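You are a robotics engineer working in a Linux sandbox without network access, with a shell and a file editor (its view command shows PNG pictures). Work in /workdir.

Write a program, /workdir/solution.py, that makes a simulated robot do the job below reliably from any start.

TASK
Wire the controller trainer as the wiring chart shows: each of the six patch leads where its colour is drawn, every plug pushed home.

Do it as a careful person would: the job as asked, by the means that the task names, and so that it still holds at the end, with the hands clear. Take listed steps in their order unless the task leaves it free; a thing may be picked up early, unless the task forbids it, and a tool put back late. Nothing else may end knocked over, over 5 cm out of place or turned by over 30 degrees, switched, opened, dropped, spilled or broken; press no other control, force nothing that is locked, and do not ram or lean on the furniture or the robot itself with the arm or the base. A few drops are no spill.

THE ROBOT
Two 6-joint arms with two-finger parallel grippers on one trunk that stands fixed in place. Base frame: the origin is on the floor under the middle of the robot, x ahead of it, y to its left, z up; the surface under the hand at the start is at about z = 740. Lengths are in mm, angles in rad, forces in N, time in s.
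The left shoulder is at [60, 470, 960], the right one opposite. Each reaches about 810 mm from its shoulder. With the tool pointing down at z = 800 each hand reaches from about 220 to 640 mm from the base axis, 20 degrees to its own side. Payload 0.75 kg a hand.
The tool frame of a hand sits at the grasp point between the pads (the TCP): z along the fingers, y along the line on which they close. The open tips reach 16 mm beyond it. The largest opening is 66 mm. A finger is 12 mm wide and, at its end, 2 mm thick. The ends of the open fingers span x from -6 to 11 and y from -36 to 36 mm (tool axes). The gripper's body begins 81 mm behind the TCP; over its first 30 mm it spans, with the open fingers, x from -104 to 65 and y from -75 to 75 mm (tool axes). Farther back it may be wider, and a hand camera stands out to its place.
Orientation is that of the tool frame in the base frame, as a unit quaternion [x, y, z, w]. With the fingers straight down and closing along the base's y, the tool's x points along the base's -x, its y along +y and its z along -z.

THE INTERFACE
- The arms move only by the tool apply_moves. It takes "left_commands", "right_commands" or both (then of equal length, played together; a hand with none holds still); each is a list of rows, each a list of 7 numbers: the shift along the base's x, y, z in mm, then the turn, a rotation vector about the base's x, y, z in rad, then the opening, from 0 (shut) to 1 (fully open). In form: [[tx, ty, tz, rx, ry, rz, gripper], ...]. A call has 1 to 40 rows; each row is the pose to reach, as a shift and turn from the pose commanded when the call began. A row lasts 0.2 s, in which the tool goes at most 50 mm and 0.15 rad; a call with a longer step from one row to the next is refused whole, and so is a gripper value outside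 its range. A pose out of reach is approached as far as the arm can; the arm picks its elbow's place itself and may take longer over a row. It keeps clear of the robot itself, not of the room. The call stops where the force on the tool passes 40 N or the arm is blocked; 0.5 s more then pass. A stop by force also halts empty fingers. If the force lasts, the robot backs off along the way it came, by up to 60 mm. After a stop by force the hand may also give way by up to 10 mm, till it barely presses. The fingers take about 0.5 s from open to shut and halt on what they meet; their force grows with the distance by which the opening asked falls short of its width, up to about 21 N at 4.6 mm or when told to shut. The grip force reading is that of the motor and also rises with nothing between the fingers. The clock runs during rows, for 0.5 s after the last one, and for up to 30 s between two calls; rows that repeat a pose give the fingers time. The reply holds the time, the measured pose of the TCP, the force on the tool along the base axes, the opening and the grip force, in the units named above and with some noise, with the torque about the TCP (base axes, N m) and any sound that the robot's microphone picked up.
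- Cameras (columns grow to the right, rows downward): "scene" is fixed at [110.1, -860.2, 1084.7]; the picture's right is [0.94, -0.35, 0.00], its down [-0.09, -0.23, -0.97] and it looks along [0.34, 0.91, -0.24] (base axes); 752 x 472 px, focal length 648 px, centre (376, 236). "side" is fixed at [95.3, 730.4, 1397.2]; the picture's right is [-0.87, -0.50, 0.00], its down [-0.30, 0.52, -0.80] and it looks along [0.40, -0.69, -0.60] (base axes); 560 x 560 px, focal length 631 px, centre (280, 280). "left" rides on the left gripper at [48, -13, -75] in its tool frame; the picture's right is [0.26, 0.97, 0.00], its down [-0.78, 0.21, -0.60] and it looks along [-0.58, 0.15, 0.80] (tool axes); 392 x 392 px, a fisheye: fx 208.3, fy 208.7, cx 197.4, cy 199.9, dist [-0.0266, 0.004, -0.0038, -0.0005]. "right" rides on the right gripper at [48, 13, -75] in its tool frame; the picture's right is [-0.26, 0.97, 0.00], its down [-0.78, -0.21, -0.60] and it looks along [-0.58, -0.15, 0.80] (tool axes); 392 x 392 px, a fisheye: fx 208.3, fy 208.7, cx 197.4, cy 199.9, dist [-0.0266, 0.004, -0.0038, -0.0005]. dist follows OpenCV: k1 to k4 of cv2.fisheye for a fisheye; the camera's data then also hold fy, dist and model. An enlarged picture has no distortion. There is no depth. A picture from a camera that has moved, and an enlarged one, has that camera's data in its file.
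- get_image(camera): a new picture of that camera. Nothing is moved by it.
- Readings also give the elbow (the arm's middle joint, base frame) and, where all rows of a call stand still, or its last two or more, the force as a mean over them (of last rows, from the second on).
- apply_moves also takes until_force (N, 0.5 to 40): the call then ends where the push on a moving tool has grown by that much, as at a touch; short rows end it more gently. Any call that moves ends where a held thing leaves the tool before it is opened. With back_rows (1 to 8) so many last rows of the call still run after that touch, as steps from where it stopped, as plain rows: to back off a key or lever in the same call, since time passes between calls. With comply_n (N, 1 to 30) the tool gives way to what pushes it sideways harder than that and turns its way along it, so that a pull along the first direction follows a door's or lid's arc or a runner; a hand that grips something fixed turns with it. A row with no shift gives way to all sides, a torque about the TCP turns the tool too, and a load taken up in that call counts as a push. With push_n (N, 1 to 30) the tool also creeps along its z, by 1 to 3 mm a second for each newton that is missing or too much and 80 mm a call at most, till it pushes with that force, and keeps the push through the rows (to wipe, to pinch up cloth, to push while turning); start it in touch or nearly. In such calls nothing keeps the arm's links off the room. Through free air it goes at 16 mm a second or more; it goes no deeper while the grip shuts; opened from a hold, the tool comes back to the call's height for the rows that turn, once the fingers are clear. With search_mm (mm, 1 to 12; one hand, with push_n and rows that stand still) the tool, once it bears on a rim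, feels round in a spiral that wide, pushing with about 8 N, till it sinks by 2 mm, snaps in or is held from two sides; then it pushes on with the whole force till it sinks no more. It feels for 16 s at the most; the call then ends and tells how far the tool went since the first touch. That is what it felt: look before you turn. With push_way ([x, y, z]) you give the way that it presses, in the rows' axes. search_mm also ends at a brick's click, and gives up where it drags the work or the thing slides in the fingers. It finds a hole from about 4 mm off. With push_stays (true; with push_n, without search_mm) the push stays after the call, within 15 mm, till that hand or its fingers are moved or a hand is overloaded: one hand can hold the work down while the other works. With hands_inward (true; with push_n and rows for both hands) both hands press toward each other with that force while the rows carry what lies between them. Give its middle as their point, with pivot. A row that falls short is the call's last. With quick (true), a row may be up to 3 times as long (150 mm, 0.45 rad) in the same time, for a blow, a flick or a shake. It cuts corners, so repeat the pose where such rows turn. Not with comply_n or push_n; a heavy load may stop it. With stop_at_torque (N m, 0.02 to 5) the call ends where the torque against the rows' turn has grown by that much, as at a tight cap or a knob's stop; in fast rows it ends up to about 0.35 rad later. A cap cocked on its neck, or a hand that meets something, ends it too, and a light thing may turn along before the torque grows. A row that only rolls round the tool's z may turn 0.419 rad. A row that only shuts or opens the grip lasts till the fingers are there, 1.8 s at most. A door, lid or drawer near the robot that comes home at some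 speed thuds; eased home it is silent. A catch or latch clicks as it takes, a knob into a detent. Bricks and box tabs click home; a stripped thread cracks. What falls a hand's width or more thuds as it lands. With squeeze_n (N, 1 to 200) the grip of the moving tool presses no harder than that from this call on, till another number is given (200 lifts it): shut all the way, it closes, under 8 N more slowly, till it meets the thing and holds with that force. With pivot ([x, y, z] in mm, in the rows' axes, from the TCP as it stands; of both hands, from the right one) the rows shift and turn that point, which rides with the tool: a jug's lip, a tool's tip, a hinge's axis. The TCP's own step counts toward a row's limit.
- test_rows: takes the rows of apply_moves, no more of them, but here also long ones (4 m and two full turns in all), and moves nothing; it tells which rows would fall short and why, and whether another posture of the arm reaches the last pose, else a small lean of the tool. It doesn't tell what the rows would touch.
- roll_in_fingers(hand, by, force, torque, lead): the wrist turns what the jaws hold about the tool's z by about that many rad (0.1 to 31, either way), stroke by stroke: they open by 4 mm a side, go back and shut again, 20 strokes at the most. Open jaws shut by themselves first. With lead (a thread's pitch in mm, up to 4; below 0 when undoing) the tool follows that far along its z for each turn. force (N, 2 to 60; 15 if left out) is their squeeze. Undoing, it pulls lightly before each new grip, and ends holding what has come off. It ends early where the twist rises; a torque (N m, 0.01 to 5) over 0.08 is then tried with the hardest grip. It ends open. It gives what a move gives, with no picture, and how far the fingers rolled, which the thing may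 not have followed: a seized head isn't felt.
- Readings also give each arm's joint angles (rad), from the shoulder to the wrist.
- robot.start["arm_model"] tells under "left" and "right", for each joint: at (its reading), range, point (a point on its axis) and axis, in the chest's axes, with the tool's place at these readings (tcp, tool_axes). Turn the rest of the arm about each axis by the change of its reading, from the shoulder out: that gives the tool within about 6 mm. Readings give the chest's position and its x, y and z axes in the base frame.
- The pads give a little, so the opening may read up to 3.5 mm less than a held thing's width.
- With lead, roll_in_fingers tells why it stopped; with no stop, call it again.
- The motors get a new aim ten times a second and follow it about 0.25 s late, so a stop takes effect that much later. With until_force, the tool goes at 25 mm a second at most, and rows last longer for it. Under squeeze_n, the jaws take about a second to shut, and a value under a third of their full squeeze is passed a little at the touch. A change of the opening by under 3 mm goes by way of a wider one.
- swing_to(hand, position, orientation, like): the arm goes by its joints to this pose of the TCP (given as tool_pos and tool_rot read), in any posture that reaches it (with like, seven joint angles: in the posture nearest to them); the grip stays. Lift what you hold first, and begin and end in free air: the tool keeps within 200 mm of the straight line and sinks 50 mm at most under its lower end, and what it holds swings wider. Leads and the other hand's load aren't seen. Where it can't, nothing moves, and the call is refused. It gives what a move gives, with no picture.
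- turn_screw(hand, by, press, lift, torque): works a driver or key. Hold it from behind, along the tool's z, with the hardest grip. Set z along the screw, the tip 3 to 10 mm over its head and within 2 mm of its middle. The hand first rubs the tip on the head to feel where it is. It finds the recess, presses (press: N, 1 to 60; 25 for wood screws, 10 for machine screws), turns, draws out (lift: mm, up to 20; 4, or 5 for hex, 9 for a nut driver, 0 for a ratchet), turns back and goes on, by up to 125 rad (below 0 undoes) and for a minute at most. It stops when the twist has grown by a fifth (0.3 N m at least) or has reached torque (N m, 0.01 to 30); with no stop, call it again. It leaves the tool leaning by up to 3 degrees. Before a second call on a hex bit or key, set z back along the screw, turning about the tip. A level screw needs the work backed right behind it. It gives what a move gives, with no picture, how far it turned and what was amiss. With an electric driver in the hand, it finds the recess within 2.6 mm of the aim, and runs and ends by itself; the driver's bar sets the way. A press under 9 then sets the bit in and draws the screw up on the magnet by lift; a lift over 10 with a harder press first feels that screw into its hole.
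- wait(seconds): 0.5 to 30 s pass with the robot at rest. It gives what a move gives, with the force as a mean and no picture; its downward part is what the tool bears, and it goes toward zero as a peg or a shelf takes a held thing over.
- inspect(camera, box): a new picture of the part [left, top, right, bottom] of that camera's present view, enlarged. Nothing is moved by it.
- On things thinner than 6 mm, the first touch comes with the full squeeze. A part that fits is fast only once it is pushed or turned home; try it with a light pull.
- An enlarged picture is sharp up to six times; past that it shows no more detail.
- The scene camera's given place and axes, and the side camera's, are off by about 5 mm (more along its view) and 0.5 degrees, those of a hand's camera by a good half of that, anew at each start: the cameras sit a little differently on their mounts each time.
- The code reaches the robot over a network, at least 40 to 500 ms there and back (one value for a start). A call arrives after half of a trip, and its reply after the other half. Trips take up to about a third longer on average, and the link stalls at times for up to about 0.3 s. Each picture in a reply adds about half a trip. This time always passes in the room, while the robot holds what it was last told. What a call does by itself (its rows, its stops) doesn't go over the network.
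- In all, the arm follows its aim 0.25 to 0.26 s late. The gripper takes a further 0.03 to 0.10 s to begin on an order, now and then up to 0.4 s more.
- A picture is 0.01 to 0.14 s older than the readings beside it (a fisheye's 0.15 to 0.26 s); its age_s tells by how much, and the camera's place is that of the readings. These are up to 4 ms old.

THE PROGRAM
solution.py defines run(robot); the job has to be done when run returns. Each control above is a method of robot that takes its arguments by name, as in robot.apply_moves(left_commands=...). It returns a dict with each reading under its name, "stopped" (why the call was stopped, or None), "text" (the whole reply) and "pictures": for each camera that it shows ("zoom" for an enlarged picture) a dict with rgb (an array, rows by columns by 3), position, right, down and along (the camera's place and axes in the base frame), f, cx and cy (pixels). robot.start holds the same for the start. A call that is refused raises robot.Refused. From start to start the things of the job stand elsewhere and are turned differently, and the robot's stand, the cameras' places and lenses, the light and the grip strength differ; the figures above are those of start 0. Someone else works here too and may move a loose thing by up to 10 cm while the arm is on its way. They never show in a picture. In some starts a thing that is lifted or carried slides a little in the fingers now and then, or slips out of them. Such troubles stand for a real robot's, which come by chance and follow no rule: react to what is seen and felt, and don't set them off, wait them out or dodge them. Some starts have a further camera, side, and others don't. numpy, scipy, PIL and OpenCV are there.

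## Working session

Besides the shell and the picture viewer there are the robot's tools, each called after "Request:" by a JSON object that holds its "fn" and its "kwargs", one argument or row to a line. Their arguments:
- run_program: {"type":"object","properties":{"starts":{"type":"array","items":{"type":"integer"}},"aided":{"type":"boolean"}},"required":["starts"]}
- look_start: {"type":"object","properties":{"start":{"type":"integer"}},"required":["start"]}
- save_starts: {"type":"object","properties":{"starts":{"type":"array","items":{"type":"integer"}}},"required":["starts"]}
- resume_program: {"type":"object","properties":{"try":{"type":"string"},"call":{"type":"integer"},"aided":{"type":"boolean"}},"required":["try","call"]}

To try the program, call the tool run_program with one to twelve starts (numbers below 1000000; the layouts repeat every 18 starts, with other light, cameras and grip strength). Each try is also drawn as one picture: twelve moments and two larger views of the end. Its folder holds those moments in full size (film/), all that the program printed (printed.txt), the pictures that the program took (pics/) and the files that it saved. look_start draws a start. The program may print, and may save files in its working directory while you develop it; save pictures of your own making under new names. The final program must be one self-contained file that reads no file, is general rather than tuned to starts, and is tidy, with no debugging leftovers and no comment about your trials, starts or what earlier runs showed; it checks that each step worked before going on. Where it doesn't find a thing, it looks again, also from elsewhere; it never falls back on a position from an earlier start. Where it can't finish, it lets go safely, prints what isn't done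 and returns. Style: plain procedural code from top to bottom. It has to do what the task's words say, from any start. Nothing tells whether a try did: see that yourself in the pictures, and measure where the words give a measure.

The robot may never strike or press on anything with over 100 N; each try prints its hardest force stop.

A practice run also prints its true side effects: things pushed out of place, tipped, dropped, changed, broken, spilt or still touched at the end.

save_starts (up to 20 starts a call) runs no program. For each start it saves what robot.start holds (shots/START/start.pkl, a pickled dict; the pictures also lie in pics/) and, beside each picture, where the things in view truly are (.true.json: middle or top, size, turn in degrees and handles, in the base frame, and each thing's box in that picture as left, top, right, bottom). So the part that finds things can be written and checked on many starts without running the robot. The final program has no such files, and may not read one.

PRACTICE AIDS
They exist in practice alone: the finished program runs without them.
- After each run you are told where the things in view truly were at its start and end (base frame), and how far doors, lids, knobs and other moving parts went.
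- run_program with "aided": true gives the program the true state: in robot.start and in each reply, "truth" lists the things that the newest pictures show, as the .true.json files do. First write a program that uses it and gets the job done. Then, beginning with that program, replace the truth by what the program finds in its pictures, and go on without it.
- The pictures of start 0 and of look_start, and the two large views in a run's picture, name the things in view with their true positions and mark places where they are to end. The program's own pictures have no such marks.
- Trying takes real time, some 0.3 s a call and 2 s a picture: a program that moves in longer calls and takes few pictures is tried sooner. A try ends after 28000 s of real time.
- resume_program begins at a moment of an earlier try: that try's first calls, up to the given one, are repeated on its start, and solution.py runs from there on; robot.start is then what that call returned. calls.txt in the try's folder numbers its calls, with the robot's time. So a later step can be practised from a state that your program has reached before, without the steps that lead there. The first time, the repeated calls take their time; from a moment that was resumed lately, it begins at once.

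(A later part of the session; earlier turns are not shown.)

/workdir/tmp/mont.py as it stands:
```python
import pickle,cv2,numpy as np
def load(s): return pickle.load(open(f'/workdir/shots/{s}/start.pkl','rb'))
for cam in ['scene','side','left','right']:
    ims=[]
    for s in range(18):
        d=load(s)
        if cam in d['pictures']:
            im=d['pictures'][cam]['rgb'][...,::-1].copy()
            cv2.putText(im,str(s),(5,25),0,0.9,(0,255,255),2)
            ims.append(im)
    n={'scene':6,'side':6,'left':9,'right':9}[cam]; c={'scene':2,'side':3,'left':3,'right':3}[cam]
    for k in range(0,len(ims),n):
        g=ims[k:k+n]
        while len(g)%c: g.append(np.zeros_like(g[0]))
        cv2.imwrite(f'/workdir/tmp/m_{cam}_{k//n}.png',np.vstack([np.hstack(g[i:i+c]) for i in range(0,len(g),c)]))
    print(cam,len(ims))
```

```bash
cd /workdir/dev; sed -n 280,460p p6.py
```

```text
def is_home(hand, socket):
    """Whether a plug that stands between the open fingers is down on the panel; None if the picture leaves it open."""
    view = look(hand, around(sighted_place(socket) + 15 * UP, 45))
    middle, axes, rims = fit_rings(view, *state["sighted"], reaches=(3, 2, 1.5), stiff=0.05)
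    share, height = standing_height(view, middle + axes @ SOCKETS[socket], axes[:, 2])
    log('standing', socket, state['seated'][socket], height, round(share, 2), rims[socket].round(2), 'true', state['robot'].height(socket), view=view, panel=(middle, axes))
    if rims[socket] >= 0.88:
        return False
    return None if share < 0.5 or rims[socket] < 0.15 else bool(height < 1.4)


def pull_out(hand, socket):
    """Grips the seated plug that stands between the fingers and pulls it out; tells whether it has it.

    A plug that does not come out is pushed home again.
    """
    set_gap(hand, 0)
    place = pose(hand)[0]
    state["stirred"] = True
    state["loosened"].add(socket)
    if holding(hand):
        press(hand, np.linspace(-12, -26, 10))
        log('unplugged', state['heard'], width(hand))
    if holding(hand) and pose(hand)[0][2] - place[2] > PIN - 3:
        del state["seated"][socket]
        glide(hand, place + 75 * UP, step=8)
    elif holding(hand):
        press(hand, HOME_FORCES)
    return holding(hand) and socket not in state["seated"]


def plug_in(hand, held, socket):
    """Carries a held plug to its socket, pushes it home and lets go; tells whether it is in.

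    After a failure it tries from another direction. A plug that springs back off a cable under it is pulled out again.
    """
    bearings = []
    while holding(hand) and len(bearings) < 2:
        held = see_held(hand, held, False)
        if held and (bearings or socket in state["pinched"]):
            held = see_tipping(hand, held)
        if not held or not 24 < (held[0] - PAD) @ held[1] < 44:
            break
        cost, bearing = best_bearing(hand, socket, held, 0.3, bearings)
        offset = side_step(hand, held, socket, bearing)
        log('bearing', hand, socket, round(cost, 1), np.degrees(bearing).round(), offset)
        make_room(hand, socket_place(socket))
        above = inverse(hand, *upright_pose(held, socket_place(socket) + offset + 70 * UP, bearing))
        if cost == np.inf or not bring(hand, above, table_z() + 160):
            break
        seen = approach(hand, held, socket, bearing, offset)
        if seen and offset.any():
            sweep(hand, seen, socket, bearing, offset)
        if seen and seat(hand, seen, socket, bearing):
            state["seated"][socket] = state["colour"]
            state["loosened"].discard(socket)
            set_gap(hand, RELEASE_GAP)
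            home = is_home(hand, socket)
            if home is None:
                state["loosened"].add(socket)
            if home is not False:
                return True
            state["pinched"].append(socket)
            if state["pinched"].count(socket) > 5 or not pull_out(hand, socket):
                return socket in state["seated"]
            held = seen
        else:
            state["stirred"] = True
            bearings.append(bearing)
            glide(hand, pose(hand)[0] + 55 * UP, step=8)
    return False


def reach_for(hand, socket):
    """Puts the open fingers round a seated plug; tells whether they got there."""
    held, state["sighted"] = ready_hold(READY_ANGLE), state["panel"]
    cost, bearing = best_bearing(hand, socket, held, 0.3)
    place, axes = upright_pose(held, socket_place(socket) - PIN * UP, bearing)
    way = unit(UP / 3 - axes[:, 2])
    make_room(hand, place)
    set_gap(hand, GRASP_GAP)
    if cost == np.inf or not travel(hand, inverse(hand, place + 80 * way, axes), table_z() + 160):
        return False
    for back in (55, 28, 0, 0):
        place = upright_pose(held, sighted_place(socket) - PIN * UP, bearing)[0]
        short = glide(hand, place + back * way, axes, step=6)
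        if back:
            see_socket(hand, socket, 35 + back)
    log('unplug', socket, round(short, 1))
    return short < 5


# ---------------------------------------------------------------- the job

def carry(plug, partner, hand, grasp, place, held=None, via=()):
    """Takes a plug, which may be held already, to another place on the table."""
    log('move', hand, grasp and np.degrees(grasp[:4]).round(), place and body(place), place and np.degrees(heading(place[1])).round(), np.round(via).tolist())
    if not hand:
        state["failed"].append((None, None, body(plug)))
    held = hand and (held or pick(hand, plug, grasp))
    if held:
        laid = lay_down(hand, held, place, grasp, via)
        state["stirred"] |= len(via) > 0
        state["loose"][state["colour"]] = [laid] + ([dragged(partner, [*via, tail(laid)])] if partner else [])


def tow(plug, picks, sockets, held=None):
    """Draws a lead far out to one side, so that its other plug follows into the open, and lays it beside the trainer.

    The stiff cable may shove the other plug on the way back, so it is laid far from the table's edge.
    """
    side, middle = SIDE[picks[0][1]], state["panel"][0]
    via = [] if held else lane_route(body(plug), side, 300)
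    via.append([max(middle[0] - 50, 410), middle[1] + side * 520, table_z() + 220])
    partner = middle * FLAT + [-100, side * 210, table_z() + 6], np.array([0, -side, 0])
    places = [(cost + max(0, FAR_OUT - tail(place)[0]) / 12, place)
              for cost, place in places_to_plug_from(socket_costs(sockets[1]), socket_place(sockets[0]), partner)
              if side * on_panel(body(place))[1] > 0 and on_panel(body(place))[0] > -60 and side * place[1][1] < 0.1]
    hand, grasp, place = plan_move(plug, picks, places)
    log('tow', hand)
    if held and not hand:
        _, hand, grasp = picks[0]
        place = min(places, key=lambda option: option[0])[1]
    carry(plug, partner, hand, grasp, place, held, via)


def failures_with(plug):
    """How often picking up or carrying a plug has failed at the place where it lies."""
    return sum(length(spot - body(plug)) < 25 for _, _, spot in state["failed"])


def fetch(plugs, sockets):
    """Brings a loose lead a step nearer to lying in the open on the side of its first socket."""
    taker = nearer_hand(sockets[0])
    options = [(cost + 5 * (hand != taker) + 1.5 * failures_with(plug) - SIDE[taker] * body(plug)[1] / 300, hand, index)
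               for index, plug in enumerate(plugs) for cost, hand, _ in picks_of(plug)]
    if not options:
        state["tried"].append(plugs[0])
        return
    _, hand, index = min(options)
    plug, partner = plugs[index], plugs[1 - index] if len(plugs) > 1 else None
    picks = [option for option in picks_of(plug) if option[1] == hand]
    if hand == taker:
        tow(plug, picks, sockets)
    else:
        hand, grasp, place = plan_move(plug, picks, places_to_hand_over(taker))
        via = lane_route(body(plug), SIDE[taker], SIDE[taker] * on_panel(body(place))[1]) if place else ()
        carry(plug, partner, hand, grasp, place, via=via)


def nearer_hand(socket):
    return "left" if SOCKETS[socket, 1] > 0 else "right"


def start_over(sockets):
    """Pulls out the one plug of a lead that is in, to draw its other plug from where it can't be found or picked up.

    Every second time the lead's sockets are then taken in the other order.
    """
    socket, other = sockets if sockets[0] in state["seated"] else sockets[::-1]
    hand = nearer_hand(socket)
    state.update(tried=[], failed=[])
    if reach_for(hand, socket) and pull_out(hand, socket):
        plug = socket_place(socket), np.array([1.0, 0, 0])
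        tow(plug, [(0, hand, Grasp(READY_ANGLE, np.pi))], [socket, other], ready_hold(READY_ANGLE))
        state["restarted"].append(state["colour"])
        if state["restarted"].count(state["colour"]) % 2 == 0:
            sockets.reverse()
    else:
        withdraw(hand)


def make_sure(socket):
    """Takes a close look at a plug that may have come loose. It is plugged in anew if it has, and pressed down if in doubt."""
    hand = nearer_hand(socket)
    if reach_for(hand, socket):
        home = is_home(hand, socket)
        if home is None:
            set_gap(hand, 0)
```

```bash
cd /workdir/dev; cat mont.py; cat shots.py; grep -n "standing\|peck\|sweep\|pinch\|pull" ../runs/031_start123/log.txt | cut -c1-220 | tail -70
```

```text
import cv2,glob,numpy as np,pickle,sys
from p3 import *
ims=[]
for a in sys.argv[2:]:
    s,k=a.split(':'); run=f'/workdir/runs/{sys.argv[1]}_start{s}'
    if k.isdigit():
        view,plug,panel=pickle.load(open(f'{run}/dbg/{int(k):03d}.pkl','rb')); im=view['rgb'][...,::-1].copy(); P=[]
        if plug is not None: P=plug_outline(*plug,view['place'],57)[0][::2]
        if panel is not None: P=np.vstack([panel[0]+around(q,9)@panel[1].T for q in SOCKETS])
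        for p in (project(view,P) if len(P) else []): cv2.circle(im,tuple(np.clip(p,-999,999).astype(int)),1,(255,0,255),-1)
    else:
        im=cv2.imread(sorted(glob.glob(f'{run}/dbg/shot*{k}*'))[-1]); h,w=im.shape[:2]; im=cv2.resize(im,(392,int(392*h/w)),interpolation=cv2.INTER_AREA)[:392]; im=np.vstack([im,np.zeros((392-len(im),392,3),np.uint8)])
    cv2.putText(im,a,(3,14),0,.5,(0,255,255),1); ims.append(im)
while len(ims)%4 and len(ims)>4: ims.append(ims[0]*0)
cv2.imwrite('/workdir/tmp/a.png',np.vstack([np.hstack(ims[i:i+4]) for i in range(0,len(ims),4)]))
import sys,glob,cv2,numpy as np
ims=[]
for a in sys.argv[1:]:
    r,lab=a.split(':')
    for f in sorted(glob.glob(f'/workdir/runs/{r}/dbg/shot_*_{lab}.jpg')):
        im=cv2.resize(cv2.imread(f),(600,420)); cv2.putText(im,a,(5,20),0,0.6,(0,255,255),2); ims.append(im)
while len(ims)%3: ims.append(np.zeros_like(ims[0]))
cv2.imwrite('/workdir/tmp/a.png',np.vstack([np.hstack(ims[k:k+3]) for k in range(0,len(ims),3)]))
133:[340 754s #63] standing 7 black 0.0 0.87 0.75 true None NOTE (15, [-0.2, 0.6, -0.8]) NOTE (0, [0.2, 0.2, -0.3])
142:[356 798s] down [ 0.5 -0.5  1.3] [ 0.1 -0.3 -0.2] [-1.5, 0.3, 2.1] grasp [90.  0.  0.  0.] 0 pinch 0 NOTE 0.7 NOTE 3.4
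151:[383 857s] down [ 1.  -0.8  1.3] [-0.1  0.2  0.1] [-2.3, -0.8, 2.7] grasp [ 51. 180.   0.   0.] 0 pinch 0 NOTE 0.8 NOTE 3.6
162:[402 886s] peck SNAP [  0.1  -0.3 -14.2] 10.9 drift [0. 0. 0.] stray [0. 0. 0.] NOTE [-0.3, 0.5, -2.0] NOTE (7, [-0.8, -0.3, -5.4]) NOTE (0, [-0.8, -0.4, -5.5]) NOTE (13, [0.0, 0.2, -2.9]) NOTE (17, [-0.1, 0.2, -6.6]
163:[406 890s #79] standing 1 blue 1.0 0.72 0.44 true None NOTE (15, [0.1, 0.2, 0.0]) NOTE (0, [0.1, 0.0, 0.0])
170:[420 928s] down [ 0.3 -1.7  0.8] [ 0.5 -0.1 -0.1] [-4.5, 1.6, -0.6] grasp [90.  0.  0.  0.] 0 pinch 0 NOTE 6.3 NOTE 1.7 NOTE 3.3
178:[444 980s] down [ 0.7 -0.2  0.6] [-0.   0.5  0.4] [-1.7, 0.4, 4.6] grasp [ 51. 180.   0. -19.] 0 pinch 0 NOTE 1.3 NOTE 2.7
189:[462 1008s] peck SNAP [ -0.2   0.6 -14.1] 10.9 drift [0. 0. 0.] stray [0. 0. 0.] NOTE [0.2, 0.3, -2.2] NOTE (7, [-0.1, 0.4, -5.0]) NOTE (0, [-0.1, 0.2, -5.4]) NOTE (13, [-0.2, 0.3, -6.3]) NOTE (0, [-0.3, 0.0, -6.5])
190:[466 1012s #92] standing 9 blue 0.25 0.74 0.75 true None NOTE (15, [0.2, 0.2, 0.0]) NOTE (0, [0.0, -0.1, 0.0])
198:[483 1057s] down [ 0.5  0.1 -0.8] [0.1 0.3 0. ] [0.3, -0.2, 0.2] grasp [ 90. 180.   0.   0.] 0 pinch 0 NOTE 1.5 NOTE 1.3
209:[520 1132s] down [-0.2 -0.7 -0.2] [-0.3 -0.1 -0.1] [-0.1, -0.2, 1.5] grasp [ 90. 180.   0. -10.] 0 pinch 0 NOTE 1.4 NOTE 1.9
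219:[565 1219s] down [1.2 0.1 0.5] [0.1 0.3 0.4] [1.5, 0.5, 0.0] grasp [ 51. 180.   0. -19.] 0 pinch 0 NOTE 1.2 NOTE 2.8
232:[588 1259s] peck SNAP [  0.1   0.6 -11.7] 10.9 drift [0. 0. 0.] stray [0. 0. 0.] NOTE [0.4, 0.7, -1.9] NOTE (7, [-0.6, 0.4, -4.2]) NOTE (0, [-0.6, 0.3, -4.3]) NOTE (13, [-0.1, 0.3, -3.8]) NOTE (17, [-0.1, 0.1, -5.8])
233:[592 1263s #114] standing 0 red 4.25 0.73 0.38 true None NOTE (15, [-0.3, 0.1, -1.2]) NOTE (0, [0.1, -0.1, 0.1])
242:[609 1284s] sweep [-18.1  -1.5   5.6] [-1.5, 1.0, 0.6]
243:[610 1286s] sweep [-18.2  -0.3   2. ] [-2.9, 0.8, 0.4]
244:[611 1288s] sweep [-1.1 -0.6  1.5] [-1.4, 0.3, -0.4]
245:[612 1291s] sweep [19.8  0.2  0.1] [-1.0, -0.1, -1.5]
246:[613 1293s] sweep [6.5 2.1 5.1] [3.5, -2.5, 0.1]
249:[621 1303s] peck SNAP [  0.2   0.2 -11.9] 10.9 drift [0. 0. 0.] stray [0. 0. 0.] NOTE [1.1, 0.7, 1.3] NOTE (7, [-0.7, 1.0, -8.1]) NOTE (0, [-0.6, 0.9, -8.6]) NOTE (13, [0.0, 0.2, -4.2]) NOTE (17, [-0.1, 0.0, -5.5]) N
250:[625 1307s #122] standing 0 red 4.25 0.77 0.44 true None NOTE (15, [0.1, 0.1, -1.4]) NOTE (0, [0.1, 0.2, 0.0])
259:[642 1329s] sweep [ 2.6 16.8  4.4] [2.5, 0.0, -0.6]
260:[643 1330s] sweep [ 3.6 18.8  3.8] [-3.7, 0.2, -0.8]
261:[644 1333s] sweep [-0.2  1.3  4.6] [1.4, -0.8, -2.1]
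262:[645 1336s] sweep [ -4.3 -26.1   3.1] [2.1, -0.4, 0.1]
263:[646 1338s] sweep [-1.8 -8.3 -0.5] [-3.5, 1.5, -0.1]
266:[654 1348s] peck SNAP [ -0.1   0.5 -11.3] 10.9 drift [0. 0. 0.] stray [0. 0. 0.] NOTE [1.6, 1.9, 2.1] NOTE (7, [-1.5, 1.9, -9.2]) NOTE (0, [-1.4, 1.7, -9.4]) NOTE (13, [-0.2, 0.5, -4.0]) NOTE (17, [0.2, 0.4, -4.9]) N
267:[658 1352s #130] standing 0 red 2.0 0.79 0.44 true None NOTE (15, [-0.2, 0.1, -1.2]) NOTE (0, [-0.1, 0.0, -1.2])
276:[679 1379s] sweep [  3.5 -18.    6.6] [0.8, -0.3, -0.3]
277:[680 1380s] sweep [  3.4 -18.5   2.2] [-2.9, 1.4, -0.1]
278:[681 1383s] sweep [-0.2  0.1 -0.1] [-0.5, -0.2, -0.2]
279:[682 1386s] sweep [-4.  25.8  0.5] [-1.0, 0.4, -0.9]
280:[683 1388s] sweep [-1.6  8.9  5.8] [4.5, -2.3, -0.5]
285:[692 1401s] peck SNAP [  1.2  -0.2 -13.2] 10.9 drift [0. 0. 0.] stray [0. 0. 0.] NOTE [1.0, 1.4, -1.7] NOTE (7, [-1.6, 0.0, -5.6]) NOTE (0, [-1.6, -0.1, -5.7]) NOTE (13, [-0.2, 0.5, -5.4]) NOTE (0, [-0.1, 0.3, -5.7])
286:[696 1405s #138] standing 0 red 2.75 0.7 0.25 true None NOTE (15, [0.1, 0.3, -1.1]) NOTE (0, [0.1, 0.2, -1.1])
295:[718 1432s] sweep [19.  -1.2  5.1] [-1.1, -1.1, -1.0]
296:[719 1434s] sweep [17.6  1.   2.5] [0.4, -0.6, -1.5]
297:[720 1436s] sweep [0.3 2.6 4.2] [3.4, -1.0, -1.1]
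298:[721 1439s] sweep [-26.5   0.1   3.3] [-0.1, -0.1, -0.9]
299:[722 1442s] sweep [-7.9 -2.1  1. ] [-4.0, 2.3, -0.1]
303:[732 1455s] peck SNAP [ -1.   -0.3 -12.5] 10.9 drift [0. 0. 0.] stray [0. 0. 0.] NOTE [0.1, 0.1, -1.4] NOTE (7, [-0.3, 0.9, -5.4]) NOTE (0, [-0.3, 0.8, -5.4]) NOTE (13, [-0.1, 0.2, -3.8]) NOTE (17, [-0.3, 0.2, -5.1])
304:[736 1459s #146] standing 0 red 3.0 0.64 0.47 true None NOTE (15, [-0.2, 0.1, -0.4]) NOTE (0, [-0.1, -0.1, -0.1])
313:[753 1481s] sweep [-18.5  -1.7   6.1] [-3.2, 1.0, -0.6]
314:[754 1482s] sweep [-18.7   1.1   2. ] [-1.9, 1.5, 0.0]
315:[755 1485s] sweep [-0.1 -0.3  2.1] [-1.2, 2.2, 0.7]
316:[756 1488s] sweep [26.4 -0.4  0. ] [-0.2, -0.3, -0.7]
317:[757 1490s] sweep [7.2 3.5 6.4] [4.5, -1.4, -1.2]
322:[769 1506s] peck jam [ -0.1  -0.2 -11.9] 10.9 drift [0. 0. 0.] stray [0. 0. 0.] NOTE [0.2, 0.0, -1.9] NOTE (7, [-0.5, 0.2, -4.4]) NOTE (0, [-0.4, 0.1, -4.4]) NOTE (13, [-0.1, 0.1, -4.4]) NOTE (17, [-0.3, 0.3, -4.9]) 
325:[780 1522s] peck jam [  0.5  -0.4 -12.4] 10.9 drift [0. 0. 0.] stray [0. 0. 0.] NOTE [0.6, -0.2, -3.1] NOTE (8, [-0.3, 0.4, -4.5]) NOTE (0, [-0.2, 0.2, -4.6]) NOTE (13, [-0.2, 0.0, -3.6]) NOTE (17, [-0.2, -0.1, -4.5]
328:[790 1536s] peck SNAP [ -0.8  -0.6 -11.9] 10.9 drift [0. 0. 0.] stray [0. 0. 0.] NOTE [-0.8, 0.2, -1.1] NOTE (10, [-0.8, 0.3, -6.7]) NOTE (0, [-0.7, 0.2, -6.8]) NOTE (13, [-0.4, 0.2, -3.2]) NOTE (17, [-0.4, 0.3, -3.7
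329:[794 1540s #156] standing 0 red 2.75 0.64 0.41 true None NOTE (15, [0.0, 0.2, 0.0]) NOTE (0, [0.0, 0.0, -0.1])
336:[808 1573s] down [0.8 0.  0.3] [0.1 0.1 0.1] [-0.9, 1.0, 1.1] grasp [ 51. 180.  17.   0.] 0 pinch 0 NOTE 1.5 NOTE 2.5
347:[828 1602s] peck SNAP [  1.1  -0.4 -14.9] 10.9 drift [0. 0. 0.] stray [0. 0. 0.] NOTE [1.1, -0.9, -2.1] NOTE (7, [0.3, -0.3, -3.3]) NOTE (0, [0.2, -0.3, -3.5]) NOTE (13, [-0.1, 0.1, -3.9]) NOTE (17, [0.0, 0.3, -5.5])
348:[832 1605s #167] standing 6 red 1.25 0.68 0.62 true None NOTE (15, [0.2, 0.1, 0.0]) NOTE (0, [0.2, -0.1, -0.1])
357:[848 1649s] down [-0.5  0.5 -2.3] [-0.2  0.2  0.3] [-1.9, 0.0, 1.0] grasp [90.  0.  0.  0.] 0 pinch 0 NOTE 1.1 NOTE 0.8
367:[875 1702s] down [ 0.8 -0.9 -1.3] [-0.2 -0.1 -0. ] [-0.1, -0.5, -0.6] grasp [ 51. 180.   0.   0.] 0 pinch 0 NOTE 1.9 NOTE 1.4
379:[895 1730s] peck SNAP [ -1.4   0.6 -13.6] 10.9 drift [0. 0. 0.] stray [0. 0. 0.] NOTE [0.8, 0.0, -0.6] NOTE (7, [-0.5, -1.8, -5.4]) NOTE (0, [-0.4, -1.7, -5.4]) NOTE (13, [0.6, 0.0, -5.2]) NOTE (17, [0.4, -0.2, -8.3]
380:[899 1734s #184] standing 4 white -0.25 0.7 0.72 true None NOTE (15, [0.4, 0.1, -0.8]) NOTE (0, [0.5, -0.3, -0.1])
386:[911 1759s] down [-0.  -0.4 -2.3] [-0.   0.2 -0.3] [0.0, -1.1, 0.2] grasp [ 56. 180.   0.  19.] 0 pinch 0 NOTE 1.0 NOTE 0.5
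397:[930 1786s] peck SNAP [ -0.1   0.  -14. ] 10.9 drift [0. 0. 0.] stray [0. 0. 0.] NOTE [0.0, -0.3, -2.5] NOTE (7, [-0.3, -0.3, -4.1]) NOTE (0, [-0.2, -0.2, -4.6]) NOTE (13, [-0.1, 0.0, -3.1]) NOTE (17, [0.1, -0.2, -7.
398:[934 1789s #194] standing 11 white -0.5 0.67 0.72 true None NOTE (15, [0.2, 0.1, -0.6]) NOTE (0, [0.2, 0.1, -0.1])
406:[955 1839s] down [-0.7  0.6  0.9] [ 0.1 -0.2 -0.3] [-2.8, 0.7, 3.0] grasp [ 90. 180.   0.   0.] 0 pinch 0 NOTE 2.4 NOTE 4.4 NOTE 3.6 NOTE 3.1
419:[993 1912s] down [0.3 0.9 1.1] [0.3 0.1 0.1] [0.6, 1.3, 2.0] grasp [ 90. 180.   0.   0.] 0 pinch 0 NOTE 3.5 NOTE 3.1 NOTE 5.9 NOTE 3.2
429:[1037 1998s] down [-0.6 -1.6 -1.6] [-0.3 -0.3  0.3] [-0.9, -0.5, -0.7] grasp [ 56. 180.   0.   0.] 0 pinch 0 NOTE 1.4 NOTE 1.8
440:[1057 2030s] peck SNAP [ -0.2   0.7 -13.9] 10.9 drift [0. 0. 0.] stray [0. 0. 0.] NOTE [-0.2, 0.2, -3.2] NOTE (7, [-0.3, -0.2, -3.7]) NOTE (0, [-0.3, -0.2, -2.9]) NOTE (13, [0.2, -0.1, -4.2]) NOTE (17, [-0.1, -0.3, -
441:[1061 2033s #218] standing 5 green 0.0 0.68 0.78 true None NOTE (15, [0.4, -0.1, -0.7]) NOTE (0, [0.4, -0.2, -0.1])
448:[1079 2083s] down [ 0.6  0.  -0.8] [-0.1  0.2 -0.4] [-1.6, -0.6, 0.5] grasp [ 90. 180.  -9.   0.] 0 pinch 0 NOTE 1.0 NOTE 1.4
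456:[1106 2136s] down [-1.6 -1.5  0.2] [-0.3 -0.2 -0.1] [-1.5, -1.1, 0.8] grasp [ 51. 180.   0. -10.] 0 pinch 0 NOTE 1.7 NOTE 3.1
467:[1125 2164s] peck SNAP [ -1.   -0.3 -14.1] 10.9 drift [0. 0. 0.] stray [0. 0. 0.] NOTE [-0.3, 0.3, -1.9] NOTE (7, [-0.4, -0.2, -3.1]) NOTE (0, [0.0, -0.4, -4.2]) NOTE (13, [-1.0, 0.0, -4.0]) NOTE (17, [-1.0, -0.1, -8
468:[1129 2168s #231] standing 10 green -0.5 0.63 0.41 true None NOTE (15, [-0.3, 0.3, -0.6]) NOTE (0, [-0.1, 0.1, -0.1])
```

```bash
cd /workdir/dev; python mont.py 031 123:111 123:112 123:114 123:117 123:118 123:119 123:120 123:122 123:127 123:128 123:130 123:135 123:136 123:138 123:144 123:156; cp ../tmp/a.png ../tmp/b.png; ls ../runs/031_start123/dbg | grep shot | tr '\n' ' '; ls ../runs/031_start123/dbg | grep pkl | sed -n 105,160p | tr '\n' ' '
```

```text
shot_0499_scene_red0.jpg shot_0500_side_red0.jpg shot_0547_scene_red1.jpg shot_0548_side_red1.jpg shot_0936_scene_white2.jpg shot_0937_side_white2.jpg shot_0969_scene_green0.jpg shot_0970_side_green0.jpg shot_1019_scene_green1.jpg shot_1020_side_green1.jpg shot_1138_scene_end.jpg shot_1139_side_end.jpg 105.pkl 106.pkl 107.pkl 108.pkl 109.pkl 110.pkl 111.pkl 112.pkl 113.pkl 114.pkl 115.pkl 116.pkl 117.pkl 118.pkl 119.pkl 120.pkl 121.pkl 122.pkl 123.pkl 124.pkl 125.pkl 126.pkl 127.pkl 128.pkl 129.pkl 130.pkl 131.pkl 132.pkl 133.pkl 134.pkl 135.pkl 136.pkl 137.pkl 138.pkl 139.pkl 140.pkl 141.pkl 142.pkl 143.pkl 144.pkl 145.pkl 146.pkl 147.pkl 148.pkl 149.pkl 150.pkl 151.pkl 152.pkl 153.pkl 154.pkl 155.pkl 156.pkl 157.pkl 158.pkl 159.pkl 160.pkl 
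```

View /workdir/tmp/b.png

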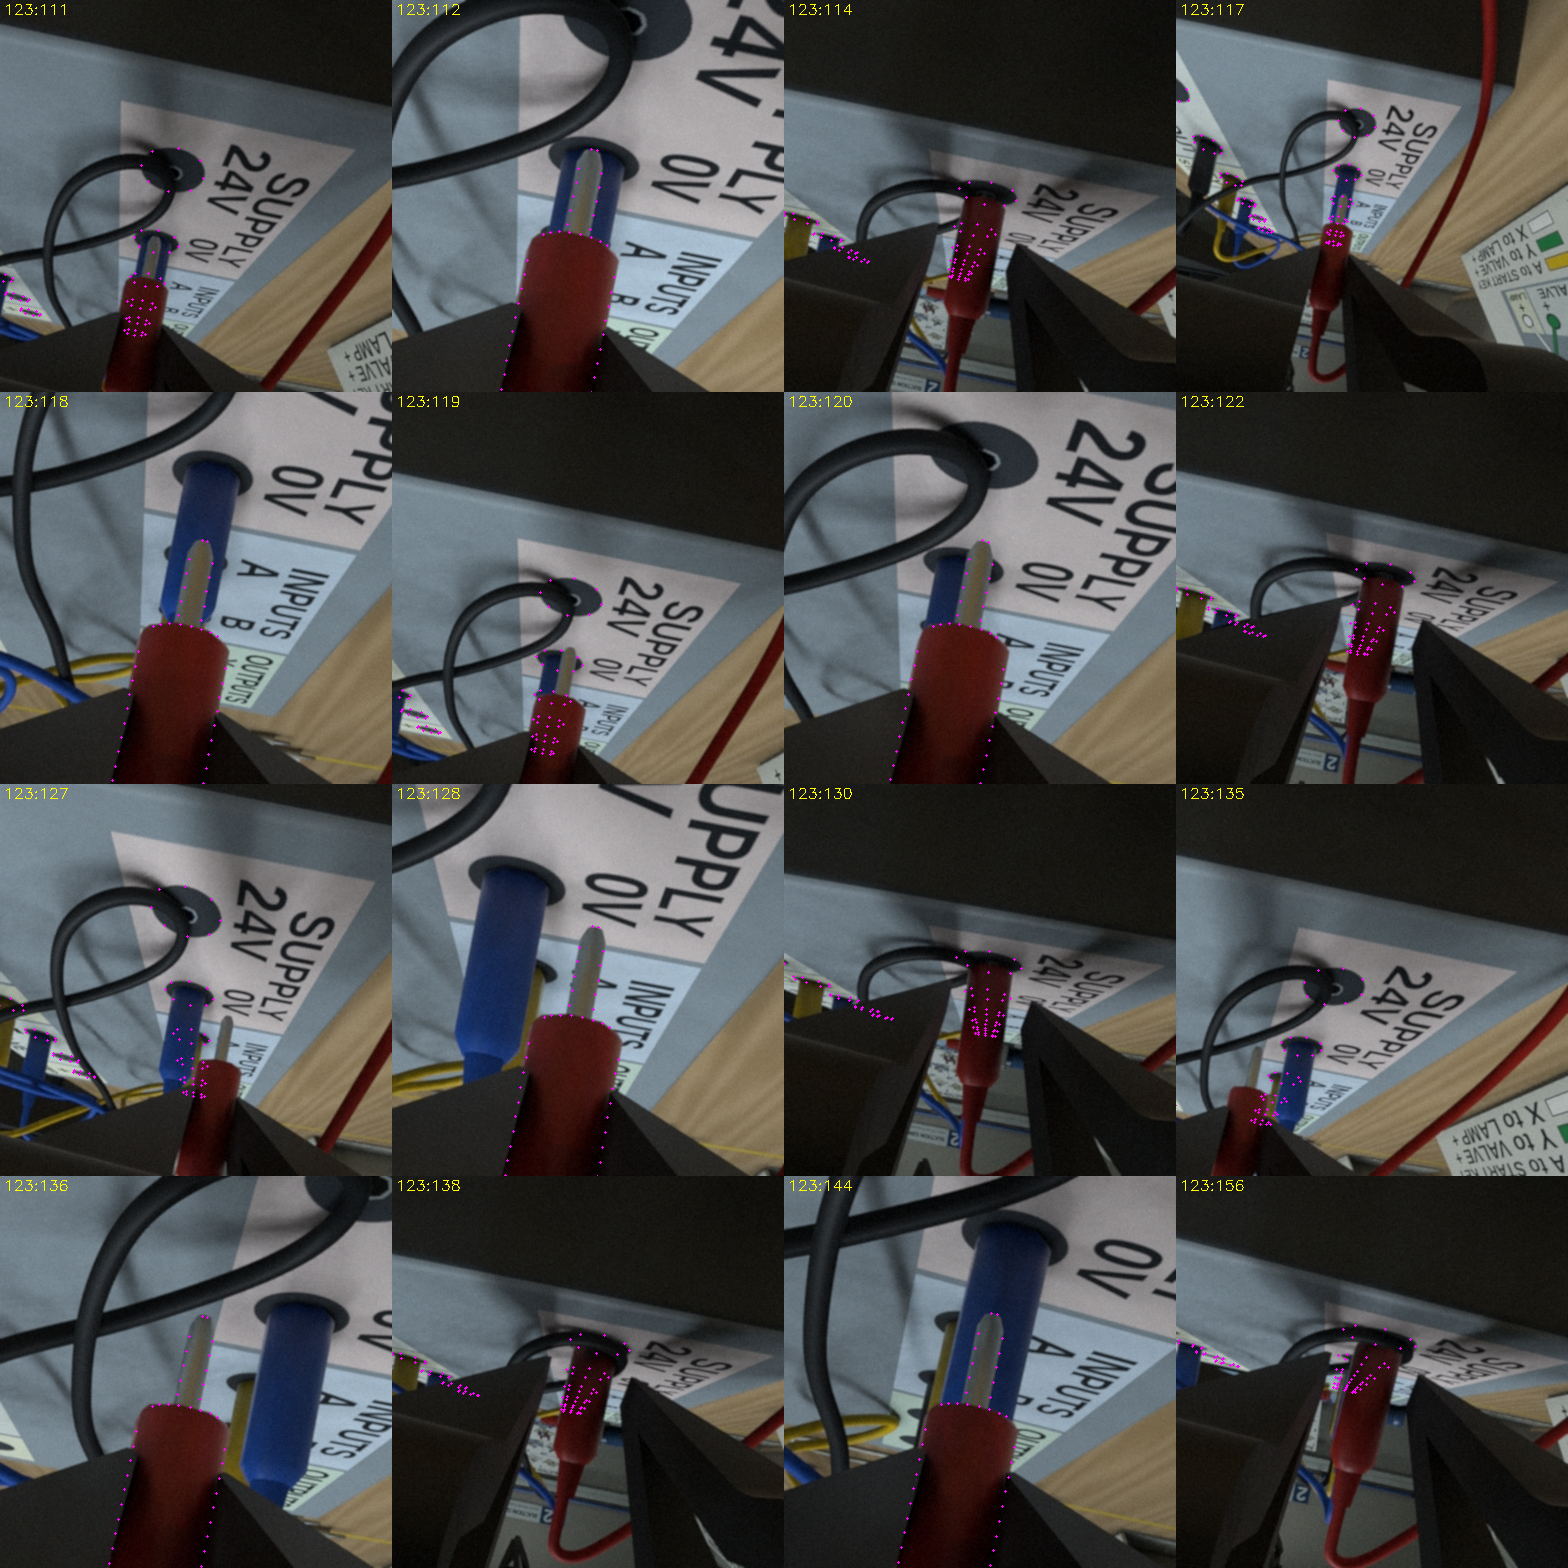

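```bash
cd /workdir/dev; grep -n "standing\|peck" ../runs/031_start124/log.txt | cut -c1-330 | tail -8; python mont.py 031 124:323 124:324 124:325 124:326 124:327 124:328 124:side_end 124:scene_end; cp ../tmp/a.png ../tmp/b.png; cat p3.py | sed -n 120,172p
```

```text
629:[1307 2292s #289] standing 4 white 0.0 0.64 0.06 true None NOTE (15, [0.4, -0.2, -0.2]) NOTE (0, [0.4, -0.1, -0.2])
656:[1364 2393s] peck SNAP [ -0.2   0.  -14. ] 11.1 drift [ 0.1  0.1 -1.1] stray [0. 0. 0.] NOTE [-0.3, -0.9, -1.0] NOTE (7, [-0.9, -0.4, -3.1]) NOTE (0, [-0.7, -0.2, -3.0]) NOTE (13, [-0.1, -0.1, -5.2]) NOTE (17, [-0.1, -0.4, -10.2]) NOTE (0, [-0.1, -0.1, -10.1])
657:[1368 2396s #303] standing 11 white 0.0 0.71 0.75 true None NOTE (15, [0.4, -0.2, -0.2]) NOTE (0, [0.4, -0.1, -0.1])
662:[1378 2412s #306] standing 4 white -0.5 0.7 0.28 true None
702:[1498 2649s] peck SNAP [  0.1  -0.1 -12.5] 11.0 drift [ 0.1  0.1 -1.1] stray [0. 0. 0.] NOTE [0.2, -1.3, -1.2] NOTE (7, [-1.1, -0.1, -4.4]) NOTE (0, [-1.0, 0.1, -4.4]) NOTE (13, [-0.2, -0.4, -5.2]) NOTE (17, [-0.3, -0.5, -7.5]) NOTE (21, [-0.1, -0.6, -8.7]) NOTE (0, [0.3, -0.7, -7.0])
703:[1502 2653s #328] standing 5 green -0.5 0.62 0.66 true None NOTE (15, [-0.2, -0.1, -1.3]) NOTE (0, [-0.1, 0.1, -1.4])
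721:[1533 2705s] peck SNAP [ -0.9  -0.4 -13.4] 11.0 drift [ 0.1  0.1 -1.1] stray [0. 0. 0.] NOTE [0.7, 0.3, -0.3] NOTE (7, [-1.2, -0.4, -6.3]) NOTE (0, [-1.1, -0.3, -6.4]) NOTE (13, [-0.1, -0.7, -6.6]) NOTE (0, [-0.2, -0.5, -6.6])
722:[1537 2708s #338] standing 10 green 0.0 0.82 0.75 true None NOTE (15, [0.3, 0.2, -0.3]) NOTE (0, [-0.1, 0.5, -0.3])
    if "tints" not in view:
        rgb = view["rgb"].astype(np.float32) + 20
        view.update(tints=cv2.GaussianBlur(tints(rgb) * np.float32([1, 1, 2.5]), (0, 0), 0.9), mask=in_sight(view, 0.005))
    eye = view["place"]
    sight = unit(tip - 25 * pin - eye)
    side = unit(np.cross(pin, sight))
    frame = np.array([side, np.cross(sight, side), sight])
    hold = np.array([0.01, 0.01, firm[0], 0.01, firm[1]])

    def moved(x):
        way = unit(pin + (x[3] * side + x[4] * np.cross(side, pin)) / 25)
        return tip - 25 * pin + x[:3] @ frame + 25 * way, way

    def errors(x, edges, normals):
        return ((project(view, plug_outline(*moved(x), eye, last)[0]) - edges) * normals).sum(1)

    x = np.zeros(5)
    for reach in reaches:
        points, outward = plug_outline(*moved(x), eye, last)
        offsets = np.linspace(-1, 1, int(12 * reach) + 5)
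        pixels = project(view, points[:, None] + reach * offsets[:, None] * outward[:, None])
        values = sample(view["tints"], pixels)
        where, strength = edges_along(length(values[:, 2:] - values[:, :-2]) * np.exp(-0.5 * offsets[1:-1] ** 2))
        span = pixels[:, -1] - pixels[:, 0]
        seen = sample(view["mask"], pixels).min(1) > 0.99
        edges = pixels[:, 0] + where[:, None] * span, 2 * reach * span / (length(span)[:, None] ** 2 + 1e-6)
        weight = np.clip(strength / 0.045, 0, 1) * seen
        error = errors(x, *edges)
        slopes = np.transpose([(errors(x + step, *edges) - error) / 0.01 for step in 0.01 * np.eye(5)])
        change = np.zeros(5)
        for scale in reach / np.array([2, 3, 4, 6, 6, 6]):
            trust = slopes.T * weight ** 2 / (1 + ((error + slopes @ change) / scale) ** 2)
            change = -np.linalg.solve(trust @ slopes + np.diag(hold ** 2), trust @ error + hold ** 2 * x)
        x = x + change
    fits = (np.abs(errors(x, *edges)) < 0.25) & (weight > 0.4)
    sides = fits[:-19].sum() / max(seen[:-19].sum(), 0.5 * len(seen[:-19]))
    return (0.6 * sides + 0.4 * fits[-19:].mean(), *moved(x))


def standing_height(view, place, normal):
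    """How much of the outline of a plug in a socket fits, and how far its taper and its shoulder are short of home."""
    share, tip, pin = fit_plug(view, place - PIN * normal, -normal, last=44, reaches=(2, 1, 0.7), firm=(0.15, 0.3))
    side, front = outline_axes(tip, pin, view["place"])
    across = np.cross(side, place - view["place"])
    tip = tip + pin * ((place - tip) @ across / (pin @ across) + PIN)
    s, heights = np.linspace(44.4, 46.6, 7)[:, None], np.arange(-0.5, 5, 0.25)
    edges = [(1, tip - s * pin + np.interp(s, *PLUG.T) * way, unit(way - 0.75 * pin)) for way in (side, -side)]
    score = 0
    for weight, points, outward in [*edges, (0.7, shoulder_arc(tip, pin, side, front), pin)]:
        inner, outer = (project(view, points - heights[:, None, None] * pin + step * outward) for step in (-0.3, 0.3))
        change = length(sample(view["tints"], inner) - sample(view["tints"], outer)) * (sample(view["mask"], outer) > 0.99)
        score = score + weight * (change / (change + 0.3)).mean(1)
    return share, heights[score.argmax()]
```

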